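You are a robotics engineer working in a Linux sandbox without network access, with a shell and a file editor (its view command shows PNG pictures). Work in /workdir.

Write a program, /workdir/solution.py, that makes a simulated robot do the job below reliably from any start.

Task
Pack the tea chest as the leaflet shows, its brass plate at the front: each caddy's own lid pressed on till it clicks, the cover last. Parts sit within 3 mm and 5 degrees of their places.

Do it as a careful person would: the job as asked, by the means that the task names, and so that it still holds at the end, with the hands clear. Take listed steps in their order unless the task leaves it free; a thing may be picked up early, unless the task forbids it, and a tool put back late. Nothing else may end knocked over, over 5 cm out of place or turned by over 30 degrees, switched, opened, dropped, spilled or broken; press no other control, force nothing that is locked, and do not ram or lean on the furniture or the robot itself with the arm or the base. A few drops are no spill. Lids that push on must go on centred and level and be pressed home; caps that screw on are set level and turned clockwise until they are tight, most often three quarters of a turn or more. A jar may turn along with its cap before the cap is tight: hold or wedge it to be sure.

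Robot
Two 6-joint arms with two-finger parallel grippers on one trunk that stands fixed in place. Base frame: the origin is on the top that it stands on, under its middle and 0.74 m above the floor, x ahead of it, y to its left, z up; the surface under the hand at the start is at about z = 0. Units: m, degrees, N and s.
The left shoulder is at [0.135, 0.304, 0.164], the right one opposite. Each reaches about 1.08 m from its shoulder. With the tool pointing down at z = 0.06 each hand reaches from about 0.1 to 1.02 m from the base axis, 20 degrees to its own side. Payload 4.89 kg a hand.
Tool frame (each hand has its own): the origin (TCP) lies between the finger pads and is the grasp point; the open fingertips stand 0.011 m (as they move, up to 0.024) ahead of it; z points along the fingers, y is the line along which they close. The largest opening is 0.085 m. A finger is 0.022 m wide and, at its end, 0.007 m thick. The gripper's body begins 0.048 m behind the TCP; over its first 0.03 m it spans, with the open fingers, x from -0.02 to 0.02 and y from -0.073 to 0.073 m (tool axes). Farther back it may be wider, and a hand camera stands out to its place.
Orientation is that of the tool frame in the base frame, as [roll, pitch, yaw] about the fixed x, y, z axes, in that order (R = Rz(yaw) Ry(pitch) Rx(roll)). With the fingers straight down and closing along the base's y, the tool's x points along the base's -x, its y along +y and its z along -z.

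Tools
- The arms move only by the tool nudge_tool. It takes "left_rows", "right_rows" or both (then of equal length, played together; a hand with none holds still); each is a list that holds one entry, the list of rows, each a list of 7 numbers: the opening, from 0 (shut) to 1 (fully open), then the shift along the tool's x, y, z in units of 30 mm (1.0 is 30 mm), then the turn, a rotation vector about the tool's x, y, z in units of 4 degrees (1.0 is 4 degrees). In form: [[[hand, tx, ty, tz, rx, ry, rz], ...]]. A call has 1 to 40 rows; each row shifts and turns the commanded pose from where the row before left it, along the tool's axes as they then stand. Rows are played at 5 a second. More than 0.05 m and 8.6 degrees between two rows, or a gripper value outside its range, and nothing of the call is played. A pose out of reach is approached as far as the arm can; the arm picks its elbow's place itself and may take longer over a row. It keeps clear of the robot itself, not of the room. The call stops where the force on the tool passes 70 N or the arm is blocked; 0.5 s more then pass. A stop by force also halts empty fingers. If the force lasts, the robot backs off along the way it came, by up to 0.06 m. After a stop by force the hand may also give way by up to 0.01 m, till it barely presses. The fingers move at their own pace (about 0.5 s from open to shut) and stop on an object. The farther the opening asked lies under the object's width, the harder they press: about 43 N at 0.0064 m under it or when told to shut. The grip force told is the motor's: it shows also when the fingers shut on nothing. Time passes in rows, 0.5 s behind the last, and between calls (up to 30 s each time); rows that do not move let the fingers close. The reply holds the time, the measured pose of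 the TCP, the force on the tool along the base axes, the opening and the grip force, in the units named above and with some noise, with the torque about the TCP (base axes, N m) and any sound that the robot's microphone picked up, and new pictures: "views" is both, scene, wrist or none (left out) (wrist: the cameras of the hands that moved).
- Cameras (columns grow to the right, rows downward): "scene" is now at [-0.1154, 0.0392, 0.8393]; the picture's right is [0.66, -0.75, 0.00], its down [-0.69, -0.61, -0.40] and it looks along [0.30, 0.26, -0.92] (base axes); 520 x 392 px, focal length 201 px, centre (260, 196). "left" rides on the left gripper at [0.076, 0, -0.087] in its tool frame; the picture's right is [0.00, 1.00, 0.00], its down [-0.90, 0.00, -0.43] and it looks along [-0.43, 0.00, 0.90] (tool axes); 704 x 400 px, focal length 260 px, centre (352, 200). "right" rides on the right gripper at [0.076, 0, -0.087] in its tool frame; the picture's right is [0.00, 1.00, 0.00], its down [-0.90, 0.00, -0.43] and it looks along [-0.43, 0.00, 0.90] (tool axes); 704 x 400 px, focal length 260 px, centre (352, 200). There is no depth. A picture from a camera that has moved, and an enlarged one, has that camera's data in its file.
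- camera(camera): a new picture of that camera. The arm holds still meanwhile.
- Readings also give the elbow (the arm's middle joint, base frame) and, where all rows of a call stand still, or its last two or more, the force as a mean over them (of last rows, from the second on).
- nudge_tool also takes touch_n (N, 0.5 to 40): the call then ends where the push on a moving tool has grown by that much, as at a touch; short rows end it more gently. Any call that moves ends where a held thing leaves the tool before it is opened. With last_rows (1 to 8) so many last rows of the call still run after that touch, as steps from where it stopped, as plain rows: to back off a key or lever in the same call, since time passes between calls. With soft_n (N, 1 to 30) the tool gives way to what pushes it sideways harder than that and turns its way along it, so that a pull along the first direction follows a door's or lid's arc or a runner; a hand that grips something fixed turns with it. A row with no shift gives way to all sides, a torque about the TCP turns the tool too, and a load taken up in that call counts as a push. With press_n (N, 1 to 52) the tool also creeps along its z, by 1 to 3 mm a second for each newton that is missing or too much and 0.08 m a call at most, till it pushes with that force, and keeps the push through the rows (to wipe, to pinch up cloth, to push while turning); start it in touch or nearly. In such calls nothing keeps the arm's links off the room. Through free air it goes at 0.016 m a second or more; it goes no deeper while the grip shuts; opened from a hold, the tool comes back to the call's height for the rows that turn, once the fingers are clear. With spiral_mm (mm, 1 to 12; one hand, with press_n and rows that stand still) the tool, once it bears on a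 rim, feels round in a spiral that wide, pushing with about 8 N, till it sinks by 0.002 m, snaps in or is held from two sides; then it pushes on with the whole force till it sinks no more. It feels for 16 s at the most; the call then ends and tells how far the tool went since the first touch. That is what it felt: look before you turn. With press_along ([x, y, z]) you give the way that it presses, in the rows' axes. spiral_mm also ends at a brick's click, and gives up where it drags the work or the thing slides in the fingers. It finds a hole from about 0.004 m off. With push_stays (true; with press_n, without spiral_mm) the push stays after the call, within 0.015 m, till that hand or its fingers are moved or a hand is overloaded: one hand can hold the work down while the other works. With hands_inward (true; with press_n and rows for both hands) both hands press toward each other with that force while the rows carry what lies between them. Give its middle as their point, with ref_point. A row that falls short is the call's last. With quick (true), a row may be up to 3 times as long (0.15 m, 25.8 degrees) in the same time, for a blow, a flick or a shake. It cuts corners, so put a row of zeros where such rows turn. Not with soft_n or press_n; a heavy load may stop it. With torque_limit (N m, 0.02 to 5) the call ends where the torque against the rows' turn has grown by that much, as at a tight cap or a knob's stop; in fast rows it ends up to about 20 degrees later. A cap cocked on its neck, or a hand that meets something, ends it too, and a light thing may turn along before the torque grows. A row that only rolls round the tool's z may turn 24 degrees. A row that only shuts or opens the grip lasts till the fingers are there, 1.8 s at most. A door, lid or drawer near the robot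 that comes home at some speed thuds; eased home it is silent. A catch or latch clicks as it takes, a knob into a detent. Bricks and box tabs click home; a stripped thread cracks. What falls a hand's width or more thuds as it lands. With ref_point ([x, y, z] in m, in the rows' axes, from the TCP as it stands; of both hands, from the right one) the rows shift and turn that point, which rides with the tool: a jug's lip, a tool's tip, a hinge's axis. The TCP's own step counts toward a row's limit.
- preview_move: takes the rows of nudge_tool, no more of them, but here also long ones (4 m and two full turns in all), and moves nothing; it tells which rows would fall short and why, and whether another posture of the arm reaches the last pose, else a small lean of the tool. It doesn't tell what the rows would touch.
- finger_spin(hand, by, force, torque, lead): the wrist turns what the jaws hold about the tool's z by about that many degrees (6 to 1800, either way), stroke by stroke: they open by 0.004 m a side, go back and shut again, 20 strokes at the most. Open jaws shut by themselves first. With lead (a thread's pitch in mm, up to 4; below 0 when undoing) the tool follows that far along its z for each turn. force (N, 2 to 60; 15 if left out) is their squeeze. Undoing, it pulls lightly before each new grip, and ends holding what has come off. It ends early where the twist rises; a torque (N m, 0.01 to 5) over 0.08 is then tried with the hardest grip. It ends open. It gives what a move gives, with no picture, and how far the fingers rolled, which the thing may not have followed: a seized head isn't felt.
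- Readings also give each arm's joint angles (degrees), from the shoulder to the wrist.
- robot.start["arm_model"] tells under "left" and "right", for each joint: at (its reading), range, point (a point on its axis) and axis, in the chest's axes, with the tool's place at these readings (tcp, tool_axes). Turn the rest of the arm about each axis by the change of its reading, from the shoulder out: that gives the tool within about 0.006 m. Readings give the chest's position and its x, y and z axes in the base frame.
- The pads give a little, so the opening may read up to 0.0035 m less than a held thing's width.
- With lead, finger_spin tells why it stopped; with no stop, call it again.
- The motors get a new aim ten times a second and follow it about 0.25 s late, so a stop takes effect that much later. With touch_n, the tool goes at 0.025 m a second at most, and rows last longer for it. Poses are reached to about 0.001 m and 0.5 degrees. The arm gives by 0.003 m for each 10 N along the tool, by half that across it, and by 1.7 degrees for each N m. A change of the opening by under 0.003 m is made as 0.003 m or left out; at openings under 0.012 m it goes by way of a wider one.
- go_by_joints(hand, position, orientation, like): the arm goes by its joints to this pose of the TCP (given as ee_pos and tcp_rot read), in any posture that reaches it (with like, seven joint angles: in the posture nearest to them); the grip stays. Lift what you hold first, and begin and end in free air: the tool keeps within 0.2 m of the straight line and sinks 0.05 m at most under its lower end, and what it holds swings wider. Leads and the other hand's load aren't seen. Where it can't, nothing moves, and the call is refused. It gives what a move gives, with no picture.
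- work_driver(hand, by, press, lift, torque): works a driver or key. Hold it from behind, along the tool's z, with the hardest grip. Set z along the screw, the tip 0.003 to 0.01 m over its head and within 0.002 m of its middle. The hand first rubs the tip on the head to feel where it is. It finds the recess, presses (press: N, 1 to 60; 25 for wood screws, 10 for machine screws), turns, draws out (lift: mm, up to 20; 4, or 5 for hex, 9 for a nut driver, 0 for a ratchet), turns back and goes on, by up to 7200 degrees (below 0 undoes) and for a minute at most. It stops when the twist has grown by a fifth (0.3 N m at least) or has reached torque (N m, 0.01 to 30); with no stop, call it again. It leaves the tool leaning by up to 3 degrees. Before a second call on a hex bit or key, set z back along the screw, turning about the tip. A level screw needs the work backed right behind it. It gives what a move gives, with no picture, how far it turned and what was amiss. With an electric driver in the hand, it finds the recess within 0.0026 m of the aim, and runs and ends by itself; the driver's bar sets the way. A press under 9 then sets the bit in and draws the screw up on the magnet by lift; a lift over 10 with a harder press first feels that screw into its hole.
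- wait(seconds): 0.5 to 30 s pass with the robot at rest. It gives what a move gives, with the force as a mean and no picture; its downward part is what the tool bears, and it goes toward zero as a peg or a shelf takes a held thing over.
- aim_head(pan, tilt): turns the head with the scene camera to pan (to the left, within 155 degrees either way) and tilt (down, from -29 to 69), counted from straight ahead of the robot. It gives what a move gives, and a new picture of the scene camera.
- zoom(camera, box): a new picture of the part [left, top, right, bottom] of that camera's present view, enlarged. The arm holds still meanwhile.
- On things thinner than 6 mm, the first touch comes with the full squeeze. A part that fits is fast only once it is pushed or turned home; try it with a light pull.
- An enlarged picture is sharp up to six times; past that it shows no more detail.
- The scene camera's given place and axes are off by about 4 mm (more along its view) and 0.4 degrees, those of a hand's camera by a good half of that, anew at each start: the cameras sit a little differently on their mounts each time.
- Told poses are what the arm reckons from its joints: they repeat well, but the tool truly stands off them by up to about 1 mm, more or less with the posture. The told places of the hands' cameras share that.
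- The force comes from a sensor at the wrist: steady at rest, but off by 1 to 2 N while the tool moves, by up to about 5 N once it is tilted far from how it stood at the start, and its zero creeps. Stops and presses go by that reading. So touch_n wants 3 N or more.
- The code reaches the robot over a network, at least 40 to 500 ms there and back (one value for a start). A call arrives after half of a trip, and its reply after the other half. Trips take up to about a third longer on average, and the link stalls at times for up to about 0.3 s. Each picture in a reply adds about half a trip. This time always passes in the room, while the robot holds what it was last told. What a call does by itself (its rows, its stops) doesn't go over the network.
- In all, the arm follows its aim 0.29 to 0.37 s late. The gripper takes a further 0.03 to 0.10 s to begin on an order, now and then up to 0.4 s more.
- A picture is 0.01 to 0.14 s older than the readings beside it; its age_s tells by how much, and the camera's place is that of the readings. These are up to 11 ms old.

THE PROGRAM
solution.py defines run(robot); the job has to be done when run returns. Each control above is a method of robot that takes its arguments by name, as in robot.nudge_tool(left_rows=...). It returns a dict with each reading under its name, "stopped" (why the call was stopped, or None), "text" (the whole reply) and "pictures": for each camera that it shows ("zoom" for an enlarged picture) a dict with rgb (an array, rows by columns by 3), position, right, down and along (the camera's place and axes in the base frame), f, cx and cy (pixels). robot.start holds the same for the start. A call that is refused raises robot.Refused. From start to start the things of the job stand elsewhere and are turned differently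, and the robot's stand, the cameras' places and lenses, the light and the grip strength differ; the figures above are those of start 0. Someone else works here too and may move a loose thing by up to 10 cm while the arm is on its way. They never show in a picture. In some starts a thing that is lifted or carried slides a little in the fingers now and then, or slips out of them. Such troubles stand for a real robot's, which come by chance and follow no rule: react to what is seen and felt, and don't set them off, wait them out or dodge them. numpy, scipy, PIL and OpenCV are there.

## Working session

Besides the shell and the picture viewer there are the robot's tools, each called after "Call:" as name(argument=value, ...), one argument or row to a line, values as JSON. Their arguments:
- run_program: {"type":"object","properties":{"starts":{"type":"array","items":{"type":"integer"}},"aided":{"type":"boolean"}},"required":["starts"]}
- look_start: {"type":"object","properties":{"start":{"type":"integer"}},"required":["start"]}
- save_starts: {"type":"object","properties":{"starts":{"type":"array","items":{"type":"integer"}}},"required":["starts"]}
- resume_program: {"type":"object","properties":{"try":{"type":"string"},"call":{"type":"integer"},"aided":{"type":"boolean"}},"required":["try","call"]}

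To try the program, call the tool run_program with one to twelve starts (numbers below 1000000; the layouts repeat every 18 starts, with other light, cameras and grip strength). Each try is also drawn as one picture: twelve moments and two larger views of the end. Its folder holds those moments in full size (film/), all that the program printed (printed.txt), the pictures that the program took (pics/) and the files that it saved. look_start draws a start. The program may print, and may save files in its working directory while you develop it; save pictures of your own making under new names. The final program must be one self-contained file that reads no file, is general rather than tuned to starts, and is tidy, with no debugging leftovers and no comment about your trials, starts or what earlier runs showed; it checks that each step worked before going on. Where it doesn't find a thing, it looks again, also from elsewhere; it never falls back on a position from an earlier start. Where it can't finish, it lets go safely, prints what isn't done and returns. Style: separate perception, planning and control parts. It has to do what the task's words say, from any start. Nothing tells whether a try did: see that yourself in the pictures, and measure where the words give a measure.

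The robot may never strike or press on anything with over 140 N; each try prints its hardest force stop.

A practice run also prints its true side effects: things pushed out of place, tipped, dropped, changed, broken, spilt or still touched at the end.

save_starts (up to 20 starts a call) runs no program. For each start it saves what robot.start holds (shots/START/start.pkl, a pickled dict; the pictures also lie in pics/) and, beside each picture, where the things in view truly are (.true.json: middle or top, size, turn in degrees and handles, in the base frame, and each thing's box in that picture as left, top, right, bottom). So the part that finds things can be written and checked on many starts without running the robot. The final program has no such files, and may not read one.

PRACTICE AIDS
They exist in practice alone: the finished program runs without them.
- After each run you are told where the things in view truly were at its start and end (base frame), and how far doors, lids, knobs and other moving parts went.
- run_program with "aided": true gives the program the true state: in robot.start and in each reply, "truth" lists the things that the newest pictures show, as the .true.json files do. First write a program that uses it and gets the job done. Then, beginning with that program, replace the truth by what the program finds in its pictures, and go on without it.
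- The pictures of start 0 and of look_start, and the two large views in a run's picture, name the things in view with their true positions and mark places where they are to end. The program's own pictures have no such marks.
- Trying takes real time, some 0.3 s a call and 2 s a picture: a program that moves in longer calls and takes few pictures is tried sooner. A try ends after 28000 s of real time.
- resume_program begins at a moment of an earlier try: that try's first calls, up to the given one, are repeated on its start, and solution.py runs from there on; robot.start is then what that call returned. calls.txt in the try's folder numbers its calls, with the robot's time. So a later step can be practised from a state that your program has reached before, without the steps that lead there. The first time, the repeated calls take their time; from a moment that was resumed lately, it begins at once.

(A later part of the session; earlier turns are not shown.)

```bash
cd /workdir; cat src/70_job.py
```

```text
# ---------------------------------------------------------------- the job

SURVEY_SPOTS = [(0.2, 0.2), (0.34, 0.2), (0.2, -0.2), (0.34, -0.2), (0.2, 0.62), (0.34, 0.62),
                (0.34, 0.42), (0.28, 0.0), (0.34, -0.45), (0.42, 0.2), (0.42, -0.2), (0.34, 0.85)]
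MAIN_SPOTS = 6
SURVEY_HEIGHT = 0.36
ABOVE_FINGERS = (138, 0, 566, 243)      # the part of a hand's picture that the fingers leave free
ATTEMPTS = 7


@dataclass
class Load:
    """A thing in a hand: where it came from, and its seat in the axes of a named thing or of the table."""
    name: str
    arm: Arm
    grip: Grip
    in_hand: np.ndarray
    origin: np.ndarray
    base: str | None
    seat: np.ndarray
    tries: int = 0

    @property
    def height(self):
        return self.grip.carrying_height


class Job:
    """What is known of the table, and the steps that pack the chest."""

    def __init__(self, robot):
        self.arms = [Arm(robot, "left"), Arm(robot, "right")]
        self.refused = robot.Refused
        self.things = {}
        self.load = None
        self.labels_read = set()
        self.packed = set()     # let go of in the chest
        self.home = set()       # and felt or heard to be right down

    # ------------------------------------------------------------ the arms

    def other(self, arm):
        return self.arms[arm is self.arms[0]]

    def crowds(self, arm, points):
        """Whether work at these points needs the other arm turned right away."""
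        return any(self.other(arm).reach.distance(point) < 0.38 for point in points)

    def arms_for(self, *points):
        """Each arm in turn, the better suited first, with the other one out of its way.

        Once the cover is on the arms don't change over: a shoulder could sweep against its knob.
        """
        def trouble(arm):
            distances = [arm.reach.distance(point) for point in points]
            shooing = self.crowds(arm, points) and self.other(arm).parking != Arm.AWAY
            return (sum(max(0.27 - d, d - 0.84, 0) for d in distances)
                    + 0.02 * (arm is not self.arm) + 0.04 * shooing + 0.3 * arm.holds())

        for arm in [self.arm] if "cover" in self.packed else sorted(self.arms, key=trouble):
            if all(0.11 < arm.reach.distance(point) < 0.97 for point in points):
                self.take(arm, points)
                yield arm

    def take(self, arm, points):
        self.other(arm).park(Arm.AWAY if self.crowds(arm, points) else Arm.ASIDE)
        arm.come_back()
        self.arm = arm

    def visit(self, arm, tools, most=12):
        """Fly to each of these poses that the arm can reach, giving up after so many that it cannot."""
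        for tool in tools:
            if room(hand_at(tool, arm.WIDEST), self.obstacles(arm)) < 0.008 or any(
                    room(thing, [arm.reach.shoulder(tool)]) < 0.003 for thing in self.others()):
                continue
            if not arm.holds():
                arm.opening = arm.WIDEST
            if arm.try_to_fly(tool):
                yield tool
            elif (most := most - 1) == 0:
                return

    def views_from_all_sides(self, arm, thing, yaw=0.0, detail=None):
        """Pictures of a thing from ever new sides, none of them edge-on to the detail that matters."""
        taken = []
        fresh = (tool for tool in viewpoints(arm.reach, thing.middle, yaw)
                 if all(abs(wrap(yaw_of(tool) - before)) > 55 for before in taken)
                 and not edge_on(tool, detail or thing))
        for tool in self.visit(arm, fresh):
            taken.append(yaw_of(tool))
            yield arm.look_at(thing)

    def calibrate(self, arm):
        """Learn once how this arm's camera sits on its mount, from pictures of the chest."""
        chest = self.things["chest"]
        if arm.mount_error is not None or arm.reach.distance(chest.place) > 0.97:
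            return
        self.take(arm, [chest.place])
        views = list(islice(self.views_from_all_sides(arm, chest), 3))
        found = mount_error_from(views, chest, self.others("chest"))
        if found is None:
            self.lose("chest")
        arm.mount_error = found[0]
        self.note("chest", found[1])

    # ------------------------------------------------------------ knowing where things are

    def others(self, *names):
        return [thing for name, thing in self.things.items() if name not in names]

    def pose_of(self, name):
        return self.things[name].pose if name else np.eye(4)

    def obstacles(self, arm, *but):
        idle = self.other(arm)
        return [*self.others(*but), idle.reach.shoulder(idle.tool)]

    def note(self, name, thing):
        """Keep a thing's new pose. What is packed moves with the chest."""
        if name == "chest":
            change = thing.pose @ inv(self.things[name].pose)
            for packed in self.packed:
                self.things[packed] = self.things[packed].at(change @ self.things[packed].pose)
        self.things[name] = thing

    def survey(self, spot, yaw):
        """A wide picture from high above a spot, in a list that is empty if no arm gets there."""
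        tool = hand_pose((*spot, SURVEY_HEIGHT), yaw)
        for arm in self.arms_for(tool[:3, 3]):
            for _ in self.visit(arm, [tool]):
                return [arm.picture(ABOVE_FINGERS)]
        return []

    def search(self, names, near=None):
        """Look over the table until all these things are found, first round a point if one is given."""
        stations = [] if near is None else [(near[:2], yaw) for yaw in (0, 70, -70)]
        census, found = Census(names, self.others(*names)), {}
        stations += [(spot, yaw) for yaw in (0, 70) for spot in SURVEY_SPOTS]
        for visited, (spot, yaw) in enumerate(stations):
            if len(found) == len(names) and (near is not None or visited >= MAIN_SPOTS):
                break
            for view in self.survey(spot, yaw):
                census.add(view)
            found = census.identify()
        for name, thing in found.items():
            before = self.things.setdefault(name, thing)
            turned = wrap(yaw_of(thing.pose) - yaw_of(before.pose), 180)
            self.note(name, thing.at(upright(*thing.place, yaw_of(before.pose) + turned)))
            self.labels_read.discard(name)
        if len(found) < len(names):
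            raise Setback("not found: " + ", ".join(name for name in names if name not in found))

    def lose(self, name):
        """Search for a thing that is not where it was, and begin the step anew."""
        if self.things[name].kind not in DIVIDERS:
            self.search([name], self.things[name].place)
        raise Setback(f"the {name} was not where it had been")

    def refit(self, view, name, loose, *hiding):
        """Bring a thing's pose up to date from a picture, and tell whether it was there."""
        thing = fit(view, self.things[name], loose, [*self.others(name), *hiding])
        there = thing is not None and thing.support > LEAST_SUPPORT[thing.kind]
        if there:
            self.note(name, thing)
        return there

    def close_views(self, name, yaw=0.0, detail=None, also=()):
        """Pictures of a thing from one side after another, by whichever arm can take them."""
        for arm in self.arms_for(self.things[name].place, *also):
            self.calibrate(arm)
            self.take(arm, [self.things[name].place])
            yield from self.views_from_all_sides(arm, self.things[name], yaw, self.things.get(detail))

    def find_front(self):
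        """Turn the chest's own axes so that its brass plate is at their front."""
        for half_turn in (0, 180):
            chest = self.things["chest"].at(self.things["chest"].pose @ upright(0, 0, 0, half_turn))
            self.things["plate"] = Thing(PLATE, chest.pose)
            view = next(self.close_views("plate", yaw_of(chest.pose)), None)
            del self.things["plate"]
            if view and shows_plate(view, chest):
                self.things["chest"] = chest
                return
        raise Setback("the brass plate was not seen")

    def sort_out_rack(self):
        """Tell the dividers in the rack apart."""
        for view in islice(self.close_views("rack", yaw_of(self.things["rack"].pose)), 3):
            found = dividers_in_rack(view, self.others("rack"))
            if found:
                self.things.update(zip(("rack", *(part.name for part in LEAFLET[:3])), found))
                return
        self.lose("rack")

    def examine(self, part):
        """Look closely at a part: its place, its colour and a caddy's label."""
        name, seen_from = part.name, []
        facing = yaw_of(self.things[name].pose) if part.kind in DIVIDERS else 0
        for earlier, view in enumerate(islice(self.close_views(name, facing, also=[self.things["chest"].place]), 4)):
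            if self.refit(view, name, looseness(4, 4, yaw=0 if part.kind in ROUND else 2)):
                if part.kind in ROUND and not seen_from:
                    self.check_colour(view, part)
                seen_from.append(unit(view.eye - self.things[name].place))
                if part.kind is not CADDY or name in self.labels_read or self.read_label(view, name):
                    return
            elif earlier and not seen_from:
                break
        if not seen_from:
            self.lose(name)
        blank_side = np.degrees(np.arctan2(*np.sum(seen_from, axis=0)[1::-1]))
        self.things[name] = self.things[name].at(upright(*self.things[name].place, blank_side))

    def check_colour(self, view, part):
        thing = self.things[part.name]
        thing.misfits = (thing.misfits + colour_misfits(view, thing)) / 2
        loose = {name: other for name, other in self.things.items()
                 if other.kind is part.kind and name not in self.packed}
        self.things.update(renamed_by_paint(loose))
        self.labels_read -= {name for name in loose if self.things[name] is not loose[name]}
        if self.things[part.name] is not thing:
            raise Setback("that one has another colour")

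    def read_label(self, view, name):
        caddy = self.things[name]
        yaw = label_yaw(view, caddy, self.others(name))
        if yaw is not None:
            self.things[name] = caddy.at(upright(*caddy.place, yaw))
            self.labels_read.add(name)
        return yaw is not None

    # ------------------------------------------------------------ moving things

    def plan(self, name, goals):
        """An arm and a carry that take a thing to one of the goals, or None."""
        thing = self.things[name]
        points = [thing.place, goals[0][:3, 3]]
        for arm in self.arms_for(*points):
            self.calibrate(arm)
            self.take(arm, points)
            for carry in islice(carries(arm.reach, thing, goals, self.obstacles(arm, name)), 40):
                if arm.can_follow(arm.route(carry.pick) + arm.reach.route(carry.pick, carry.drop, carry.grip.carrying_height)):
                    return arm, carry
        return None

    def plan_relay(self, name, yaws):
        """An arm and a carry that take a thing to bare table where it is easier to get at, or None."""
        thing = self.things[name]
        nearest = [min((arm.reach for arm in self.arms), key=lambda reach: abs(reach.distance(point) - 0.55))
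                   for point in (thing.place, self.things["chest"].place)]
        margin = norm(thing.kind.points[:, :2], axis=1).max() + 0.025
        views, tried = [], []
        for place in islice(resting_places(thing, nearest, self.others(name)), 300):
            if not any(view.frames(ring(margin, 0, 8) + place[:3, 3]).all() for view in views):
                views += self.survey(place[:2, 3] + (0.05, 0), 0)
            if all(apart(place, before) > 0.05 for before in tried) and any(
                    is_bare(view, place[:3, 3], margin) for view in views):
                tried.append(place)
                found = self.plan(name, [place @ upright(0, 0, 0, yaw) for yaw in yaws])
                if found or len(tried) == 4:
                    return found
        return None

    def grasp(self, name, arm, carry, base):
        """Close the fingers on a thing, after a last look from just above it."""
        grip, thing = carry.grip, self.things[name]
        arm.opening = grip.opening
        arm.fly(at_height(carry.pick, max(carry.pick[2, 3] + 0.03, 0.105)))
        along = 0.3 if thing.kind in DIVIDERS else 2
        if not self.refit(arm.look_at(thing), name, looseness(2, along, yaw=0 if thing.kind in ROUND else 1)):
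            raise Setback(f"the {name} was not under the hand")
        pick = self.things[name].pose @ grip.tool
        arm.go(at_height(pick, arm.aim[2, 3]))
        arm.go(pick, touch_n=6)
        arm.set_opening(0)
        if not max(grip.width - 0.004, 0.002) < arm.gap < grip.width + 0.003:
            arm.set_opening(grip.opening)
            raise Setback(f"the fingers did not close on the {name}")
        in_hand = centred_between_fingers(inv(arm.tool) @ self.things[name].pose, grip)
        seat = inv(self.pose_of(base)) @ carry.goal
        self.load = Load(name, arm, grip, in_hand, arm.tool @ in_hand, base, seat)

    def fetch(self, part):
        """Take a part in hand for its seat or, if no arm can carry it there, for a better spot on the table."""
        self.examine(part)
        base = part.name.replace("lid", "caddy") if part.kind is LID else "chest"
        seat = self.things[base].pose @ (upright(0, 0, 0.05) if part.kind is LID else part.seat)
        goals = [seat @ upright(0, 0, 0, yaw) for yaw in same_looking_turns(part.kind)]
        found = (part.kind is not CADDY or part.name in self.labels_read) and self.plan(part.name, goals)
        if found:
            self.grasp(part.name, *found, base)
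        elif part.kind not in DIVIDERS and (found := self.plan_relay(part.name, (0, -30, 30))):
            self.grasp(part.name, *found, None)
        else:
            raise Setback("no arm can carry it")

    def bring_over(self, load, goal):
        """Carry the load to where the camera sees both it and its goal, and measure both there."""
        arm, name = load.arm, load.name
        arm.rise(load.height)
        self.take(arm, [goal[:3, 3]])
        above = at_height(goal @ load.grip.tool, load.height + 0.015)
        ahead = shifted(above, *(-0.035 * unit(above[:2, 0])))
        if not any(arm.try_to_fly(tool, load.height) for tool in (ahead, above) if np.isfinite(arm.reach.strain(tool))):
            raise Setback("its goal is out of reach")
        thing = self.things[name].at(arm.tool @ load.in_hand)
        view = arm.look_at(thing, self.things[load.base] if load.base else thing.at(goal))
        held = fit_held(view, thing, arm.tool)
        if held is None:
            raise Setback(f"the {name} was not seen in the hand")
        self.things[name], load.in_hand = held, inv(arm.tool) @ held.pose
        if load.base == "chest" and not self.refit(view, "chest", looseness(2, 2, 0.7, yaw=1)):
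            self.lose("chest")
        if held.kind is LID and load.base and not self.refit(view, load.base, looseness(2, 2)):
            self.lose("chest")

    def set_down(self, goal, rims=()):
        """Lower the load to a goal and let go of it. Tell how far above the goal it came to rest."""
        load, arm = self.load, self.load.arm
        tool = goal @ inv(load.in_hand)
        arm.go(at_height(tool, arm.aim[2, 3]))
        arm.sounds = ""
        height = feel_into_seat(arm, tool, rims, 8 if self.things[load.name].kind in ROUND else 24)
        arm.go(at_height(arm.aim, arm.tool[2, 3] - 0.0005))
        arm.set_opening(load.grip.release_opening)
        self.things[load.name], self.load = self.things[load.name].at(goal), None
        arm.rise(arm.aim[2, 3] + 0.035)
        return height

    def deliver(self):
        """Take the load to its goal. After two failures it goes back, to be gripped afresh."""
        load = self.load
        load.tries += 1
        if load.tries > 2:
            self.put_back()
            return
        kind = self.things[load.name].kind
        self.bring_over(load, self.pose_of(load.base) @ load.seat)
        height = self.set_down(self.pose_of(load.base) @ load.seat, RIMS[kind] if load.base else ())
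        if load.base:
            self.packed.add(load.name)
            if load.arm.heard_click() or (kind is not LID and height < SEATED_WITHIN) or kind is CADDY:
                self.home.add(load.name)

    def put_back(self):
        load, arm = self.load, self.load.arm
        self.take(arm, [load.origin[:3, 3]])
        arm.fly(at_height(load.origin @ inv(load.in_hand), load.height), load.height)
        self.set_down(load.origin, RIMS[RACK] if self.things[load.name].kind in DIVIDERS else ())

    def press_home(self, part):
        """Press a lid until it clicks, or push another part down until its top is where it belongs."""
        thing = self.things[part.name]
        top = apply(thing.pose, (0, 0, part.kind.points[:, 2].max()))
        for arm in self.arms_for(top):
            for tool in pressing_poses(arm.reach, top, yaw_of(arm.tool))[:12]:
                lift = 0.02 if part.kind is LID else 0.035
                if arm.try_to_fly(shifted(tool, dz=lift), tool[2, 3] + lift):
                    height = press_down(arm, tool, (15, 25, 35, 45, 52) if part.kind is LID else (10,))
                    arm.rise()
                    if arm.heard_click() if part.kind is LID else height < SEATED_WITHIN:
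                        self.home.add(part.name)
                        return
                    self.unpack(part)
                    raise Setback("it did not go home")
        raise Setback("no arm can press it")

    def unpack(self, part):
        self.packed.discard(part.name)
        self.home.discard(part.name)

    def centre(self, part):
        """Shift a caddy to the middle of its cell, by its lid if it has one."""
        thing = self.things[part.name]
        goal = pose(apply(self.things["chest"].pose, part.seat[:3, 3]), thing.pose[:3, :3])
        found = self.plan(part.name, [goal])
        if not found:
            raise Setback("no arm can centre it")
        self.grasp(part.name, *found, "chest")
        self.load.arm.rise(self.load.arm.aim[2, 3] + 0.003)
        self.set_down(goal)

    def offset_from_seat(self, part):
        """How far a packed part lies from its seat, as seen from the first side that shows it; None if none does."""
        for view in islice(self.close_views("chest", 30, part.name), 3):
            if part.kind is COVER or self.refit(view, "chest", looseness(2, 2, 0.7, yaw=1)):
                seat = self.things["chest"].pose @ part.seat
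                self.things[part.name] = self.things[part.name].at(at_height(self.things[part.name].pose, seat[2, 3]))
                across_only = part.kind in DIVIDERS
                if self.refit(view, part.name, looseness(1.5, 0 if across_only else 1.5)):
                    return apart(self.things[part.name].pose, seat)
        return None

    def check_seated(self, part):
        for tolerance in (0.0018, 0.0022, 0.0026):
            offset = self.offset_from_seat(part)
            if offset is not None and offset < (tolerance if part.kind in ROUND else 0.0026):
                return
            if offset is None or part.kind not in ROUND:
                break
            self.centre(part)
        self.unpack(part)
        raise Setback("it was not seen in its seat")

    # ------------------------------------------------------------ the whole job

    def take_stock(self):
        names = ["chest", "rack", *(part.name for part in LEAFLET if part.kind not in DIVIDERS)]
        self.search([name for name in names if name not in self.things])
        self.find_front()
        self.sort_out_rack()

    def install(self, part):
        """Go on with a part from whatever state it is in, until it is seen in its seat."""
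        for _ in range(3):
            if part.name not in self.packed:
                if not self.load:
                    self.fetch(part)
                self.deliver()
        if part.name not in self.packed:
            raise Setback("it did not get to its seat")
        if part.name not in self.home:
            self.press_home(part)
        self.check_seated(part)

    def recover(self):
        """Bring the working hand up into free air, and note it if its load has slipped out."""
        load = self.load
        if load and not load.arm.holds():
            fallen = load.arm.tool @ load.in_hand
            self.things[load.name] = self.things[load.name].at(upright(*fallen[:2, 3], 0, yaw_of(fallen)))
            self.labels_read.discard(load.name)
            self.load = None
        for arm in self.arms:
            arm.rise(self.load.height if arm.holds() and self.load else TRAVEL_HEIGHT)

    def persist(self, title, step, *arguments):
        """Try a step until it works, and tell whether it did."""
        for _ in range(ATTEMPTS):
            try:
                self.recover()
                step(*arguments)
                return True
            except (Setback, self.refused) as setback:
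                print(f"{title}: {setback}")
        return False

    def withdraw(self):
        if self.load:
            self.put_back()
        self.arm.opening = Arm.WIDEST
        self.arm.rise(0.3)

    def pack(self):
        """Follow the leaflet, with a second look at the lids before the cover hides them."""
        lids = [part for part in LEAFLET if part.kind is LID]
        steps = [*LEAFLET[:-1], *lids, LEAFLET[-1]]
        if self.persist("taking stock", self.take_stock):
            while steps and self.persist(steps[0].name, self.install, steps[0]):
                del steps[0]
        self.persist("withdrawing", self.withdraw)
        if steps:
            print("Not done:", ", ".join(part.name for part in LEAFLET if part in steps))
        else:
            print("The tea chest is packed.")


def run(robot):
    Job(robot).pack()
```

```bash
cd /workdir; cat dev/hook.py dev/hook_collect.py dev/runs.py dev/core.py dev/data.py dev/t_push.py dev/sub.py dev/drops.py; ls runs | tail -30; df -h /workdir | tail -1
```

```text
# ======== dev hook ========
import pickle as _pk, traceback as _tb, time as _time
np.set_printoptions(precision=1, suppress=True, linewidth=200)
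_LOG = open('log.txt', 'w'); _S = dict(t=0, n=0, pics=0, truth=None, job=None); _SHOTS = []; _T = {}
def _log(*a):
    print(f"[{_S['n']} {_S['t']:.0f}s]", *a, file=_LOG, flush=True)
class _Robot:
    def __init__(s, r): s.r = r; s.start = r.start; s.Refused = r.Refused
    def __getattr__(s, name):
        f = getattr(s.r, name)
        def call(**k):
            t0, s0 = _time.time(), _S['t']; r = f(**k); _S['n'] += 1; _S['t'] = r.get('time') or _S['t']
            a = _T.setdefault(name + ('/short' if name == 'nudge_tool' and _S['t'] - s0 < 2.6 else ''), [0, 0, 0]); a[0] += 1; a[1] += _time.time() - t0; a[2] += _S['t'] - s0
            if r.get('pictures'): _S['truth'] = r.get('truth'); _S['pics'] += 1
            if name == 'preview_move' and 'every row' not in r['text']: _log('   preview', list(k)[0][:1], r['text'][r['text'].find('(row'):][:70])
            if r.get('stopped') or r.get('heard'): _log('   stopped', str(r.get('stopped'))[:110], 'heard', r.get('heard'), 'gap', r.get('left_finger_gap'), r.get('right_finger_gap'))
            return r
        return call
def _p(T): return f"({T[0,3]*1000:.1f},{T[1,3]*1000:.1f},{T[2,3]*1000:.1f} y{yaw_of(T):.1f} t{min(tilt_of(T),180-tilt_of(T)):.1f})"
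def _err(t):
    key = {'chest': 'tea chest', 'caddy': 'tea caddy', 'lid': 'caddy lid'}.get(t.kind.name, t.kind.name)
    c = [q for q in _S['truth'] or [] if key in q['name']]
    if not c: return ''
    q = min(c, key=lambda q: norm(q['centre'] - t.middle))
    return f"err{(t.middle - q['centre']) * 1000} dyaw {wrap(yaw_of(t.pose) - q['yaw'] - 90, 360 if t.kind is CADDY else 180):.1f} TILT {q['tilt']} {q['name'].split()[0]}"
_fit = fit
def fit(view, thing, loose, others=(), pivot=None):
    import sys
    r = _fit(view, thing, loose, others, pivot); who = sys._getframe(1).f_code.co_name
    if who not in ('<listcomp>', 'find_all', 'dividers_in_rack'):
        _log(f"  fit#{len(_SHOTS)-1}", who, thing.kind.name, r and f"{r.support:.2f} {_p(r.pose)} moved{(r.middle - thing.middle) * 1000} {_err(r)}")
        _SHOTS[-1]['fits'].append((thing.kind.name, thing.pose, loose, pivot, r and r.pose, [(o.kind.name, o.pose) for o in others]))
    return r
_picture = Arm.picture
def _pic(s, box):
    v = _picture(s, box)
    _SHOTS.append(dict(call=_S['n'], pic=_S['pics'], side=s.side, tcp=s.tool, gap=s.gap, err=s.mount_error, truth=_S['truth'], fits=[], told=v.told_pose, f=v.f, centre=v.centre,
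                       things={n: (t.kind.name, t.pose) for n, t in _S['job'].things.items()}))
    _log(f" picture#{len(_SHOTS)-1}", s.side, _p(s.tool), f"f{v.f:.0f}")
    return v
Arm.picture = _pic
_follow = Arm.follow
def _f(s, poses, **k):
    r = _follow(s, poses, **k)
    if len(poses) > 1 and poses[-1] is poses[-2] or k: _log('      at', _p(s.tool), 'aim', poses[-1][:3, 3] * 1000, 'F', s.force, 'M', np.round(s.torque * 100), *k.values())
    return r
Arm.follow = _f
def _wrap(name):
    f = getattr(Job, name)
    def g(s, *a, **k):
        _log(name, *[getattr(x, 'name', None) or getattr(x, 'side', None) or (x if isinstance(x, str) else '') for x in a])
        try: r = f(s, *a, **k)
        except Setback as e: _log('SETBACK', name, e); raise
        if name == 'plan' and r: _log('  ->', r[0].side, 'pick', _p(r[1].pick), 'drop', _p(r[1].drop), 'w', r[1].grip.width)
        if name == 'grasp': _log('  gap', a[1].gap)
        if name in ('set_down', 'offset_from_seat'): _log('  =>', name, r and round(r * 1000, 1))
        if name == 'read_label': _log('  label', r, _err(s.things[a[1]]))
        return r
    setattr(Job, name, g)
for _n in ('search', 'examine', 'plan', 'plan_relay', 'grasp', 'read_label', 'bring_over', 'check_seated', 'offset_from_seat', 'set_down', 'put_back', 'press_home', 'centre', 'install'):
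    if hasattr(Job, _n): _wrap(_n)
_init = Job.__init__
def _i(s, robot): _S['job'] = s; _init(s, robot)
Job.__init__ = _i
_run = run
def run(robot):
    t0 = _time.time()
    try: _run(_Robot(robot))
    except Exception: _log(_tb.format_exc()); print(_tb.format_exc()[-200:])
    finally:
        _pk.dump(_SHOTS, open('log.pkl', 'wb'))
        _log({k: [round(x) for x in v] for k, v in _T.items()}); _log('END', sorted(_S['job'].home), f"real {_time.time()-t0:.0f} cpu {_time.process_time():.0f}")
        print(len(_S['job'].home), 'done', f"real {_time.time()-t0:.0f} cpu {_time.process_time():.0f} sim {_S['t']:.0f} calls {_S['n']} pics {_S['pics']}")

# ======== drop collection ========
_rng = None; _install = Job.install; _DROPPED = set()
def _drop(job, part):
    if part.kind is LID and part.name.replace('lid', 'caddy') in _DROPPED:
        c = part.name.replace('lid', 'caddy'); job.things[c] = Thing(CADDY, job.things['chest'].pose @ at_height(part.seat, FLOOR))
    job.fetch(part); load = job.load; arm = load.arm
    goal = job.pose_of(load.base) @ load.seat
    up = at_height(arm.aim, load.height)
    poses = line(arm.aim, up) + [t for leg in arm.reach.route(up, at_height(goal @ load.grip.tool, load.height + .015), load.height) for t in leg]
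    k = _rng.integers(1, len(poses)); poses = (poses + [poses[-1]] * 2)[:k + 2]
    rows = arm.rows(poses); rr = list(rows.values())[0][0]
    for r in rr[k - 1:]: r[0] = (load.grip.width + 0.008) / 0.085
    arm.opening = load.grip.width + 0.008
    arm.read(arm.robot.nudge_tool(**rows)); arm.aim = poses[-1]; job.load = None
    _DROPPED.add(part.name); old = job.things.pop(part.name); spot = arm.tool[:2, 3].copy(); arm.rise()
    _log('DROP', part.name, k, 'of', len(poses), spot)
    n = len(_SHOTS)
    for yaw in (0, 70, -70): job.survey(spot, yaw)
    key = part.name.replace('first ', '').replace('second ', '').replace(' caddy', ' tea caddy').replace(' lid', ' caddy lid')
    seen = [q for s in _SHOTS[n:] for q in s['truth'] if key in q['name'] and all(norm(np.subtract(q['centre'], o.middle)) > .012 for o in job.things.values() if o.kind is part.kind)]
    for s in _SHOTS[n:]: s.update(drop=part.name, spot=spot, role='area', true=seen[0] if seen else None)
    _log('  fell', seen[:1])
    if seen:
        n = len(_SHOTS); ghost = Thing(part.kind, pose(np.array(seen[0]['centre']) - part.kind.middle))
        for a in job.arms_for(ghost.place):
            job.calibrate(a); job.take(a, [ghost.place]); n = len(_SHOTS)
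            list(islice(job.views_from_all_sides(a, ghost), 3)); break
        for s in _SHOTS[n:]: s.update(drop=part.name, spot=spot, role='close', true=seen[0])
def _inst(job, part):
    global _rng
    _rng = _rng or np.random.default_rng(int(abs(job.things['chest'].place[0]) * 1e7))
    if part.name in _DROPPED or part.name in job.packed and part.name in job.home: return
    if part.kind not in DIVIDERS and _MODE == 'div': raise SystemError('enough')
    p = {LONG: .6, SHORT: 1 if _DROPPED else .8}.get(part.kind) if _MODE == 'div' else {CADDY: .45, LID: 1 if part.name.replace('lid', 'caddy') in _DROPPED else .6, COVER: 1}.get(part.kind, 0)
    if part.name not in job.packed and not job.load and _rng.random() < p: _drop(job, part)
    else: _install(job, part)
Job.install = _inst
from core import *
KINDS={k.name:k for k in (CHEST,PLATE,RACK,FULL_RACK,LONG,SHORT,CADDY,LID,COVER)}
_C={}
def runlog(run):
    if run not in _C:
        d=glob.glob(f'/workdir/runs/{run}')[0]
        L=pickle.load(open(d+'/log.pkl','rb')); P=sorted(glob.glob(d+'/pics/*_zoom.png'),key=lambda p:int(p.split('/')[-1].split('_')[0]))
        for q,p in zip(L,P): q['file']=p
        _C[run]=L
    return _C[run]
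def rview(q):
    rgb=cv2.imread(q['file'])[...,::-1].copy(); T=q['told']
    pic=dict(rgb=rgb,position=T[:3,3],right=T[:3,0],down=T[:3,1],along=T[:3,2],f=q['f'],cx=q['centre'][0]+.5,cy=q['centre'][1]+.5)
    v=View(pic,hand_at(q['tcp'],q['gap']),np.zeros(6) if q['err'] is None else q['err']); v.rgb=rgb
    return v
def rthings(q): return {n:Thing(KINDS[k],p) for n,(k,p) in q['things'].items() if k in KINDS}
def show(items,cols=3,scale=0.8):
    sheet([rview(runlog(r)[i]).rgb for r,i in items],'/workdir/pics/a.png',cols,scale,[f"{r} #{i}" for r,i in items])
import sys,glob,time;sys.path.insert(0,'/workdir/dev')
for f in sorted(glob.glob('/workdir/src/[0-4]*.py')): exec(compile(open(f).read(),f,'exec'))
from data import DIRS,shots,load,sheet
import pickle
np.set_printoptions(precision=2,suppress=True,linewidth=170)
def mkview(q,err=None): return View(q,hand_at(q['tcp'],q['gap']),np.zeros(6) if err is None else err)
def truth(s,q=None):
    T=pickle.load(open(DIRS[s]+'/truth.pkl','rb')) if s!=17 else {}
    ts=list(T.values()) if T else [t for q2 in shots(s) for t in q2['truth']]
    D={t['name']+(str(t['centre'][0]) if 'short' in t['name'] else ''):t for t in ts}
    if q: D.update({t['name']+(str(t['centre'][0]) if 'short' in t['name'] else ''):t for t in q['truth']})
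    W={}
    for n,t in D.items():
        k={'long':LONG,'short':SHORT}.get(n.split()[0]) or (CADDY if 'tea caddy' in n else LID if 'caddy lid' in n else COVER if 'cover' in n else None)
        if k: W[n]=Thing(k,upright(*t['centre'][:2],t['foot_top_z'][0],t['yaw']+90));W[n].colour=n.split()[0]
    x,y=W['long divider'].place[:2]
    W['chest']=Thing(CHEST,upright(x,y-0.235));W['rack']=Thing(RACK,upright(x-0.04,y))
    return W
def overlay(v,things,k=2,others=()):
    im=cv2.resize(v.image.clip(0,255).astype('u1'),None,fx=k,fy=k,interpolation=cv2.INTER_CUBIC)
    for t in things:
        o=Outline(v,t,[x for x in (*things,*others) if x is not t],0.001)
        if len(o.points)==0: continue
        off,w=o.nearest_edges()
        for p,ww,d in zip(o.pixels,w,off): cv2.circle(im,tuple(np.rint(((p+.5)*k-.5)*8).astype(int)),8,(0,255,0) if ww>.5 and abs(d)<1.2 else (255,0,255),-1,cv2.LINE_AA,3)
    return im
def calib(S,W,side):
    vs=[mkview(q) for q in S if q['name'].startswith(side[0].upper()+'chest')]
    if len(vs)<2: return np.zeros(6),None
    return mount_error_from(vs,W['chest'],[t for n,t in W.items() if n!='chest'])
import sys,glob,pickle
sys.path.insert(0,'/workdir/dev')
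from show import *
DIRS={int(d.split('start')[1]):d for d in sorted(glob.glob('/workdir/runs/01[678]_start*'))}
def shots(s): return load(DIRS[s]+'/shots.pkl')
import re,glob,sys,collections
D=collections.defaultdict(list)
for f in sorted(glob.glob(f'/workdir/runs/{sys.argv[1]}_*/log.txt')):
    cur=None;part=None
    for l in open(f):
        m=re.search(r'\] install (.*)',l)
        if m: part=m.group(1).strip()
        if '] set_down' in l: cur=[]
        elif cur is not None and ' at (' in l:
            m=re.search(r'aim \[(.*?)\] F \[(.*?)\]',l); a=list(map(float,m.group(1).split())); F=list(map(float,m.group(2).split())); cur.append((a,F,l.rstrip().endswith(' 5')))
        elif cur and ('=> set_down' in l or 'SETBACK set_down' in l):
            base=cur[0][1][2]; s=[]
            for (a,F,t),(b,_,_) in zip(cur[1:],cur):
                if t: s.append('|'); continue
                s.append(('~' if abs(a[2]-b[2])<0.1 else '')+f'{F[2]-base:.1f}')
            k='long' if 'long' in part else part.split()[-1]
            D[k].append(f.split('_')[-1][5:-8]+': '+' '.join(s)); cur=None
for k in sys.argv[2:]:
    print(k); print('\n'.join(D[k]) if k in('long','divider','cover') else ' ; '.join(x.split('|')[0] for x in D[k]))
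P,F,L,C,J,K,G,S=['/workdir/src/'+n+'.py' for n in ('40_perception','45_finding','50_planning','60_control','70_job','30_kit','10_geometry','20_shapes')]
def sub(f,a,b):
    s=open(f).read(); assert s.count(a)==1,(f,s.count(a),a); open(f,'w').write(s.replace(a,b))
from runs import *
def drops(pat):
    out=[]
    for d in sorted(glob.glob(f'/workdir/runs/{pat}')):
        r=d.split('/')[-1]; G={}
        for i,q in enumerate(runlog(r)):
            if 'drop' in q: G.setdefault(q['drop'],dict(run=r,name=q['drop'],spot=q['spot'],true=q['true'],area=[],close=[]))[q['role']].append(i)
        out+=G.values()
    return out
if __name__=='__main__':
    D=drops(sys.argv[1])
    for n,g in enumerate(D): t=g['true']; print(n,g['run'],g['name'],len(g['area']),len(g['close']),t and (t['centre'],t['tilt'],t['foot_top_z'],round(float(norm(t['centre'][:2]-g['spot'])),2)))
    a,b=int(sys.argv[2]),int(sys.argv[3])
    sheet([rview(runlog(g['run'])[(g['close'] or g['area'])[0]]).rgb for g in D[a:b]],'/workdir/pics/a.png',4,0.55,[f"{n} {g['name']}" for n,g in list(enumerate(D))[a:b]])
021_start5
021_start6
021_start7
021_start8
021_start9
022_start18
022_start19
022_start20
022_start21
022_start25
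022_start26
022_start28
022_start30
022_start31
022_start32
022_start33
022_start34
023_start18
024_start18
025_start19
025_start21
025_start25
025_start26
025_start28
026_start18
026_start20
026_start30
026_start31
026_start32
026_start34
/dev/vda        252G  1.8G   80G   3% /
```

```bash
cd /workdir; python3 dev/t_push.py 021 long divider cover | cut -c1-200; echo; python3 dev/t_push.py 026 long divider cover lid caddy| cut -c1-420; sed -n '/^def feel_into_seat/,/^def press_down/p' /tmp/src_021/60_control.py
```

```text
long
0: 0.4 0.4 0.8 0.9 | 0.7 4.4
1: 0.2 -0.1 0.4 0.7 | 0.5 0.5 0.6 0.6 0.6 0.6 0.6 0.5
10: 0.8 0.8 2.7 ~3.6 ~1.2 1.8 | 3.7
11: 0.5 3.3 ~0.1 0.3 0.4 | 5.6
12: 0.2 0.3 0.6 0.9 | 4.4
2: 0.1 0.4 0.6 0.7 | 0.2 0.2 0.2 0.3 0.2 0.3 0.3 0.2
3: 0.1 -0.5 5.1 ~0.8 0.4 | 1.3 4.4
5: -0.1 0.3 0.2 2.5 ~0.3 | 0.8 5.2
6: -0.1 -0.1 1.7 0.2 | 3.7
7: 0.2 0.2 0.1 0.0 | 1.9 7.1
8: 0.0 1.4 0.4 0.1 | 3.1 8.4
9: 0.5 1.2 6.6 ~3.5 ~0.6 2.7 ~1.7 ~0.5 | 0.8 4.6
divider
0: 0.6 0.2 0.6 0.7 0.6 0.9 0.2 0.5 | 2.6 7.9
0: 0.0 -0.2 -0.1 -0.1 0.0 0.2 0.2 -0.1 | 1.3 9.9
1: 0.1 0.6 0.3 0.5 0.2 0.2 -0.2 0.1 | 2.0 6.8
1: 0.3 0.5 0.4 0.4 0.8 1.3 0.9 0.7 | 1.2 6.8
11: 0.4 0.1 0.5 0.4 0.5 0.3 0.2 0.5 | 4.8
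11: 0.2 0.3 -0.2 0.2 0.4 0.4 0.4 0.2 | 2.5 8.6
12: 0.2 0.3 -0.1 0.2 0.5 0.8 0.5 2.7 ~3.5 ~0.7 | 0.3 5.0
12: 0.7 0.5 0.3 0.9 -0.3 0.2 0.2 -0.1 | 4.1
2: 0.3 0.3 1.6 4.8 ~4.0 ~4.3 ~4.0 ~4.4 ~4.0 ~3.7 ~3.7 ~0.4 1.1 0.5 0.2 0.1 | 2.8 9.1
2: 0.5 0.4 0.3 0.3 0.5 0.5 0.3 0.5 | 2.6 9.4
3: 0.0 1.2 0.1 0.3 0.4 0.2 0.3 0.1 | 0.6 5.6
3: 0.4 1.1 1.0 0.4 0.3 0.7 0.5 0.6 | 0.9 4.9
5: -0.4 -1.0 -0.5 -0.5 -0.1 -0.4 -0.7 -0.1 | 0.1 3.5
5: 0.8 0.8 0.1 0.5 0.0 -0.4 0.7 1.0 | 0.6 3.9
6: 0.2 0.7 0.3 0.5 0.4 0.5 0.7 4.4 ~0.2 | 3.1 8.7
6: 0.0 0.2 -0.2 2.9 ~2.9 ~3.2 ~1.0 3.9 ~1.0 0.1 0.0 0.3 | 3.6
7: 0.3 0.3 0.2 2.5 ~2.7 ~2.1 ~0.1 0.9 2.7 ~3.0 ~2.3 ~2.2 ~1.5 ~0.8 0.6 0.1 | 0.8 3.6
7: 0.1 0.5 1.0 4.2 ~0.8 0.7 0.1 0.9 1.6 | 1.4 6.2 -0.4
8: 0.5 1.6 0.7 0.7 0.8 1.3 0.8 0.6 | 0.5 2.6 9.0
8: -0.1 0.1 0.5 -0.1 -0.4 0.1 0.7 0.3 | 0.3 3.0 7.7
9: -0.3 0.1 -0.1 0.3 1.6 5.7 ~5.5 ~-0.1 0.1 -0.2 | -0.1 4.4
9: 0.3 0.3 0.6 0.6 1.4 1.4 0.6 0.3 | 0.5 5.9
cover
0: 3.6 ~6.3 ~6.4 ~6.8 ~5.2 ~6.0 ~6.0 ~6.2 ~5.4 ~6.1 ~6.5 ~6.0 ~5.8 ~3.7 ~3.5 ~2.4 ~5.0 ~2.8 ~2.6 ~2.9 ~2.7 ~2.6 ~2.7 ~2.7 ~2.1
0: | 1.7 7.1
0: 2.8 ~2.3 ~4.8 ~5.5 ~4.3 ~5.1 ~5.7 ~4.9 ~5.8 ~5.8 ~5.5 ~2.5 ~3.9 ~3.7 ~1.8 ~3.1 ~2.8 ~3.1 ~2.5 ~1.5 ~2.6 ~4.5 ~4.3 ~3.9 ~2.4
0: | 1.3 7.5
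0: 1.6 8.3 ~8.2 ~8.5 ~8.2 ~7.4 ~8.3 ~7.5 ~7.8 ~7.5 ~5.2 ~4.9 ~5.2 ~4.5 ~5.6 ~5.8 ~5.1 ~5.9 ~5.3 ~6.5 ~6.9 ~5.6 ~6.1 ~6.9 ~6.0 ~6.9
0: | 0.6 3.1 7.7
0: 2.1 8.7 ~8.7 ~8.7 ~9.1 ~7.8 ~8.7 ~8.0 ~8.6 ~8.6 ~7.2 ~8.0 ~8.1 ~8.8 ~8.5 ~8.4 ~5.9 ~5.1 ~6.7 ~5.6 ~7.1 ~5.7 ~6.9 ~6.1 ~5.7 ~7.1
0: | -0.6 3.2 9.2
11: 0.0 0.0 | 4.3
2: 0.4 0.5 | 3.1 7.8
5: 0.5 0.6 | 4.8
6: -0.4 0.1 | 6.7
8: -0.1 -0.1 | 5.2
9: -0.1 -0.3 | -0.3 6.1

long
18: 0.2 0.3 0.8 0.4 | 5.2
20: 0.2 3.7 ~1.5 ~3.6 ~3.9 ~0.0 1.0 3.1 ~2.7 ~0.8 0.7 | 6.6
20: 1.6 0.8 0.9 0.7 | 0.1 3.6
20: 5.2 ~3.7 ~3.8 ~3.5 ~3.2 ~3.2 ~0.9 4.9 ~5.2 ~3.8 ~3.7 ~5.6 ~5.2 ~3.3 ~7.1 ~3.2 ~3.9 ~6.4 ~1.9 ~5.3 ~3.6 ~2.8 ~1.4 7.0 4.3 ~3.3 ~1.7 ~6.1
20: 0.6 3.5 ~2.6 ~3.8 ~3.2 ~2.6 ~4.4 ~2.4 ~4.2 ~2.6 ~5.5 ~2.6 ~2.7 ~4.3 ~3.4 ~3.8 ~3.7 ~2.6 ~4.8 ~4.4 ~4.1 ~2.4 ~2.2 ~5.3 ~2.0 ~0.5 5.5
20: -1.7 -1.2 | 4.1
20: 16.5 14.5 12.0 8.6 5.1 ~2.9 ~2.3 ~2.1 ~1.6 7.4 5.0 ~4.8 ~4.5 ~4.9 ~4.1 ~4.5 ~2.8 ~1.5 6.8 4.2 ~5.3 ~4.1 ~3.7 ~4.0 ~5.5 ~2.6 ~1.3 7.5 4.8 ~5.2 ~4.8 ~5.6 ~5.5 ~5.4 ~4.1
20: 18.1 16.2 12.9 10.2 7.0 4.4 ~4.4 ~4.6 ~4.4 ~4.5 ~4.1 ~4.1 ~4.3 ~3.6 ~4.5 ~2.2 ~-1.7 -1.6 -1.6 | 4.3 -1.8
20: 0.2 0.3 0.4 0.6 | 0.6 0.6 0.5 0.5 0.5 0.5 0.5 0.1
30: 1.6 4.4 ~3.2 ~4.4 ~3.9 ~4.7 ~1.4 2.5 ~4.1 ~0.5 1.8 3.1 ~1.3 0.6 | 3.0 7.8
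31: 3.0 ~0.4 3.6 ~3.7 ~2.6 ~1.5 ~2.1 ~2.2 ~2.0 ~-0.2 1.6 1.3 5.2 ~2.8 ~3.4 ~1.8 ~0.9 3.5 ~2.7 ~2.0 ~2.6 ~2.9 ~0.4 0.2 | 0.1 0.1 0.1 0.1 0.1 0.0 0.0 0.1 0.5
32: -0.3 0.1 0.2 -0.1 | 3.8
34: 2.0 5.1 ~4.8 ~4.4 ~3.4 ~4.4 ~4.3 ~3.2 ~3.6 ~3.1 ~2.2 ~3.2 ~1.4 4.7 ~4.4 ~3.6 ~3.9 ~4.7 ~4.4 ~3.1 ~3.0 ~0.8 3.9 ~1.3 3.7 ~4.4 ~1.5 ~0.3 0.6 | 1.3 4.6
34: 3.5 ~0.0 0.1 0.7 0.7 | 0.2 1.6 4.3
34: 0.5 0.5 | 2.1 6.0 0.8
34: 2.3 ~1.9 ~3.1 ~1.5 ~1.9 ~2.5 ~0.6 3.1 ~3.4 ~4.9 ~3.7 ~1.1 2.9 ~4.3 ~1.0 0.6 0.7 | 3.1 7.0
divider
18: 0.2 0.3 0.2 3.5 ~0.4 0.5 0.4 0.8 0.5 0.6 | 0.9 7.4
18: 0.5 0.6 0.5 0.9 0.8 1.1 0.9 0.7 | 1.1 2.8 5.2
18: 0.6 0.7 0.7 0.6 0.6 1.2 0.4 0.4 | 1.9 3.0 5.5
18: 0.9 0.5 | 4.9 0.4
18: 0.5 0.6 0.5 1.9 0.8 0.9 0.6 1.4 | 1.2 2.7 5.0
18: 0.8 0.6 0.6 3.7 ~0.7 0.9 0.9 0.5 1.1 1.1 | -0.4 3.4
18: 1.3 0.8 | 0.5 1.6 6.0 -0.2
18: 0.3 0.6 0.2 0.5 0.6 0.3 0.5 0.4 | 4.9
20: 0.4 0.3 0.1 0.5 1.2 0.8 0.7 0.4 | 1.7 6.8
20: 0.3 0.3 0.3 0.2 0.4 0.4 0.2 0.3 | 0.8 6.4
30: 0.1 0.1 0.5 3.2 ~0.4 0.3 2.6 ~0.6 0.3 0.1 0.0 | 5.2
30: 0.4 0.4 0.3 0.5 0.3 0.3 0.2 0.3 | 0.5 1.2 5.9
31: 0.1 0.3 2.7 ~3.7 ~1.8 ~2.3 ~1.8 ~0.2 2.8 ~4.2 ~0.1 -0.4 0.5 0.9 0.3 0.2 | 2.2 6.8
31: 0.7 0.9 1.9 6.4 6.1 0.8 15.7 13.8 10.7 7.7 4.5 ~3.8 ~1.4 3.0 ~4.9 ~2.3 ~0.0 0.1 0.7 0.7 0.8 | 3.9
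32: 0.0 0.2 0.0 0.2 0.4 0.2 0.4 0.1 | 0.3 4.7
32: 0.6 0.6 0.3 0.6 0.6 0.6 0.7 1.0 | 3.9
34: 0.6 1.1 0.5 2.6 ~1.8 ~1.4 ~1.5 ~0.5 -0.2 0.7 0.9 1.1 0.6 | 0.4 5.0
34: 0.5 0.3 0.7 0.6 0.0 0.9 0.6 0.4 | 0.8 2.6 8.6
cover

lid
18: 0.0 0.2  ; 18: 1.8 0.5  ; 30: 0.3 0.4  ; 32:  ; 32:  ; 32:  ; 32:  ; 34: -0.3 1.4 
caddy
18: 0.4 0.6  ; 18: 0.5 0.6  ; 18: 0.3 0.1  ; 18: 0.1 0.2  ; 18: 0.4 0.5  ; 20: 0.1 0.4  ; 20: 0.1 0.4  ; 30: 0.3 0.2  ; 30: 0.1 0.2  ; 30: 0.3 0.4  ; 31: 0.3 0.5  ; 31: 0.4 0.7  ; 32: 0.2 0.4  ; 32: 1.0 1.2  ; 32: 0.7 0.6  ; 32: 0.0 0.1  ; 32: 0.4 0.2  ; 34: 0.4 0.3  ; 34: 0.0 0.4  ; 34: 0.6 0.4  ; 34: 0.2 0.2 
def feel_into_seat(arm, seat, rims=()):
    """Lower a held part until it rests, and tell how far above its seat that is.

    Each rim is tried gently. Where the part catches, the hand feels round for the way in.
    """
    arm.go(shifted(seat, dz=max(rims, default=0) + 0.005), rest=4)
    unloaded, aside = arm.force, np.zeros(2)

    def push_at(offset, height, **options):
        target = shifted(seat, *offset, height)
        arm.follow(line(arm.aim, target) + [target] * 2, **options)
        if not arm.holds():
            raise Setback("it left the fingers")
        return arm.force[2] - unloaded[2]

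    def height_now():
        return arm.tool[2, 3] - seat[2, 3]

    for height in [rim - beyond for rim in rims for beyond in (0.0013, 0.003)]:
        push = push_at(aside, height)
        if push > 2.2:
            off_rim = unit(np.cross(arm.torque, (0, 0, 1))[:2])
            hint = 0.2 * np.clip((arm.force - unloaded)[:2], -1, 1) + 0.05 * off_rim
            steps = sorted(FEELING_STEPS, key=lambda step: norm(step) - step @ hint)
            aside = next((aside + step for step in steps if push_at(aside + step, height) < push / 2), None)
            if aside is None:
                raise Setback("it caught on a rim")
    push_at(aside, 0.001, touch_n=5)
    height = height_now()
    while height > -0.012 and push_at(aside, height := height - 0.002) < 3.2:
        pass
    if height_now() > max(min(rims, default=0.01) - 0.003, SEATED_WITHIN) or height_now() < -0.008:
        raise Setback(f"it came to rest {height_now() / MM:.0f} mm above its seat")
    return height_now()


def press_down(arm, tool, forces):
```

```bash
cd /workdir; grep -l "left the tool\|slip" runs/02*/log.txt; for r in 021_start10 021_start12; do echo == $r; grep -n -B7 -A4 "stopped.*\(left\|slip\).*\(tool\|finger\|hand\)" runs/$r/log.txt | cut -c1-190 | head -40; done; grep -h "stopped" runs/02[0-6]*/log.txt | sed 's/.*stopped//; s/heard.*//; s/[0-9.]\+/N/g' | sort | uniq -c
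```

```text
runs/021_start10/log.txt
runs/021_start12/log.txt
== 021_start10
57-[69 90s]   -> left pick (247.3,198.7,44.9 y89.6 t0.0) drop (265.2,15.1,48.8 y-0.7 t0.0) w 0.004
58-[69 90s] grasp first short divider left  chest
59-[71 95s]  picture#16 left (246.9,198.6,105.6 y89.5 t0.2) f531
60-[71 95s]   fit#16 refit short divider 0.93 (247.1,220.8,4.0 y-0.5 t0.0) moved[-0.3  0.1  0. ] err[0.1 0.8 0. ] dyaw -0.5 TILT 0 short
61-[73 99s]       at (246.8,198.7,45.6 y89.5 t0.2) aim [247.  198.8  44.9] F [ 0.8 -0.5  1.5] M [ 8. 14.  2.] 6
62-[74 100s]   gap 0.004
63-[74 100s] bring_over first short divider 
64:[77 104s]    stopped stopped in row 8 (left hand): the held thing left the tool; the commanded pose is now the measured one heard None gap 0.0 0.0851
65:[77 104s] SETBACK bring_over the left arm stopped: stopped in row 8 (left hand): the held thing left the tool; the commanded pose is now the measured one
66:[77 104s] SETBACK install the left arm stopped: stopped in row 8 (left hand): the held thing left the tool; the commanded pose is now the measured one
67-[78 105s]       at (273.8,106.4,150.1 y44.5 t0.2) aim [273.7 106.5 150. ] F [ 0.6 -0.8  0.2] M [ 8. 11. -1.]
68-[78 105s] install first short divider
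69-[78 105s] examine first short divider
70-[81 109s]  picture#17 left (276.9,134.8,156.0 y-45.2 t0.2) f620
== 021_start12
194-[190 293s]   -> left pick (343.9,-121.8,73.8 y42.7 t0.0) drop (368.0,-23.4,81.7 y45.4 t0.0) w 0.043
195-[190 293s] grasp yellow caddy left  chest
196-[192 297s]  picture#33 left (343.9,-121.5,105.2 y42.8 t0.1) f620
197-[192 297s]   fit#33 refit caddy 0.91 (343.8,-121.5,0.0 y-2.3 t0.0) moved[-0.2  0.3  0. ] err[ 1.8 -0.5  0.3] dyaw -0.3 TILT 0 yellow
198-[194 301s]       at (344.1,-121.2,73.5 y42.8 t0.1) aim [ 343.8 -121.5   73.8] F [-0.4  0.2  0.8] M [-2. -8.  1.] 6
199-[195 303s]   gap 0.0429
200-[195 303s] bring_over yellow caddy 
201:[196 304s]    stopped stopped in row 2 (left hand): the held thing left the tool; the commanded pose is now the measured one heard None gap 0.0 0.0851
202:[196 304s] SETBACK bring_over the left arm stopped: stopped in row 2 (left hand): the held thing left the tool; the commanded pose is now the measured one
203:[196 304s] SETBACK install the left arm stopped: stopped in row 2 (left hand): the held thing left the tool; the commanded pose is now the measured one
204-[197 306s]       at (343.9,-121.5,159.0 y42.8 t0.2) aim [ 343.8 -121.5  159.1] F [-1.   0.7  0.1] M [ -9. -13.  -2.]
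205-[197 306s] install yellow caddy
206-[197 306s] examine yellow caddy
207-[200 308s]  picture#34 left (326.5,-121.5,164.3 y0.1 t0.2) f620
     60  None 
      2  in row N (left hand): the arm was blocked (arm near the other arm); the commanded pose is now the meas 
      6  in row N (left hand): the arm was blocked (arm near the other arm); the commanded pose is now the measured one
      4  in row N (left hand): the arm was blocked (upper arm on something outside); the commanded pose is now  
      8  in row N (left hand): the arm was blocked (upper arm on something outside); the commanded pose is now the measured one
      2  in row N (left hand): the arm was blocked; the commanded pose is now the measured one
      1  in row N (left hand): the arm was blocked; the commanded pose is now the measured one 
     84  in row N (left hand): the force on the tool changed by as much as was asked; the commanded pose now li 
     20  in row N (left hand): the force on the tool changed by as much as was asked; the commanded pose now lies on the row's line, as far along as the tool got
      7  in row N (left hand): the force on the tool changed by as much as was asked; the commanded pose now lies on the row's line, as far along as the tool got 
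      4  in row N (left hand): the held thing left the tool; the commanded pose is now the measured one
      2  in row N (left hand): the held thing left the tool; the commanded pose is now the measured one 
     18  in row N (right hand): the force on the tool changed by as much as was asked; the commanded pose now l 
     11  in row N (right hand): the force on the tool changed by as much as was asked; the commanded pose now lies on the row's line, as far along as the tool got
     31 : it fell short
```

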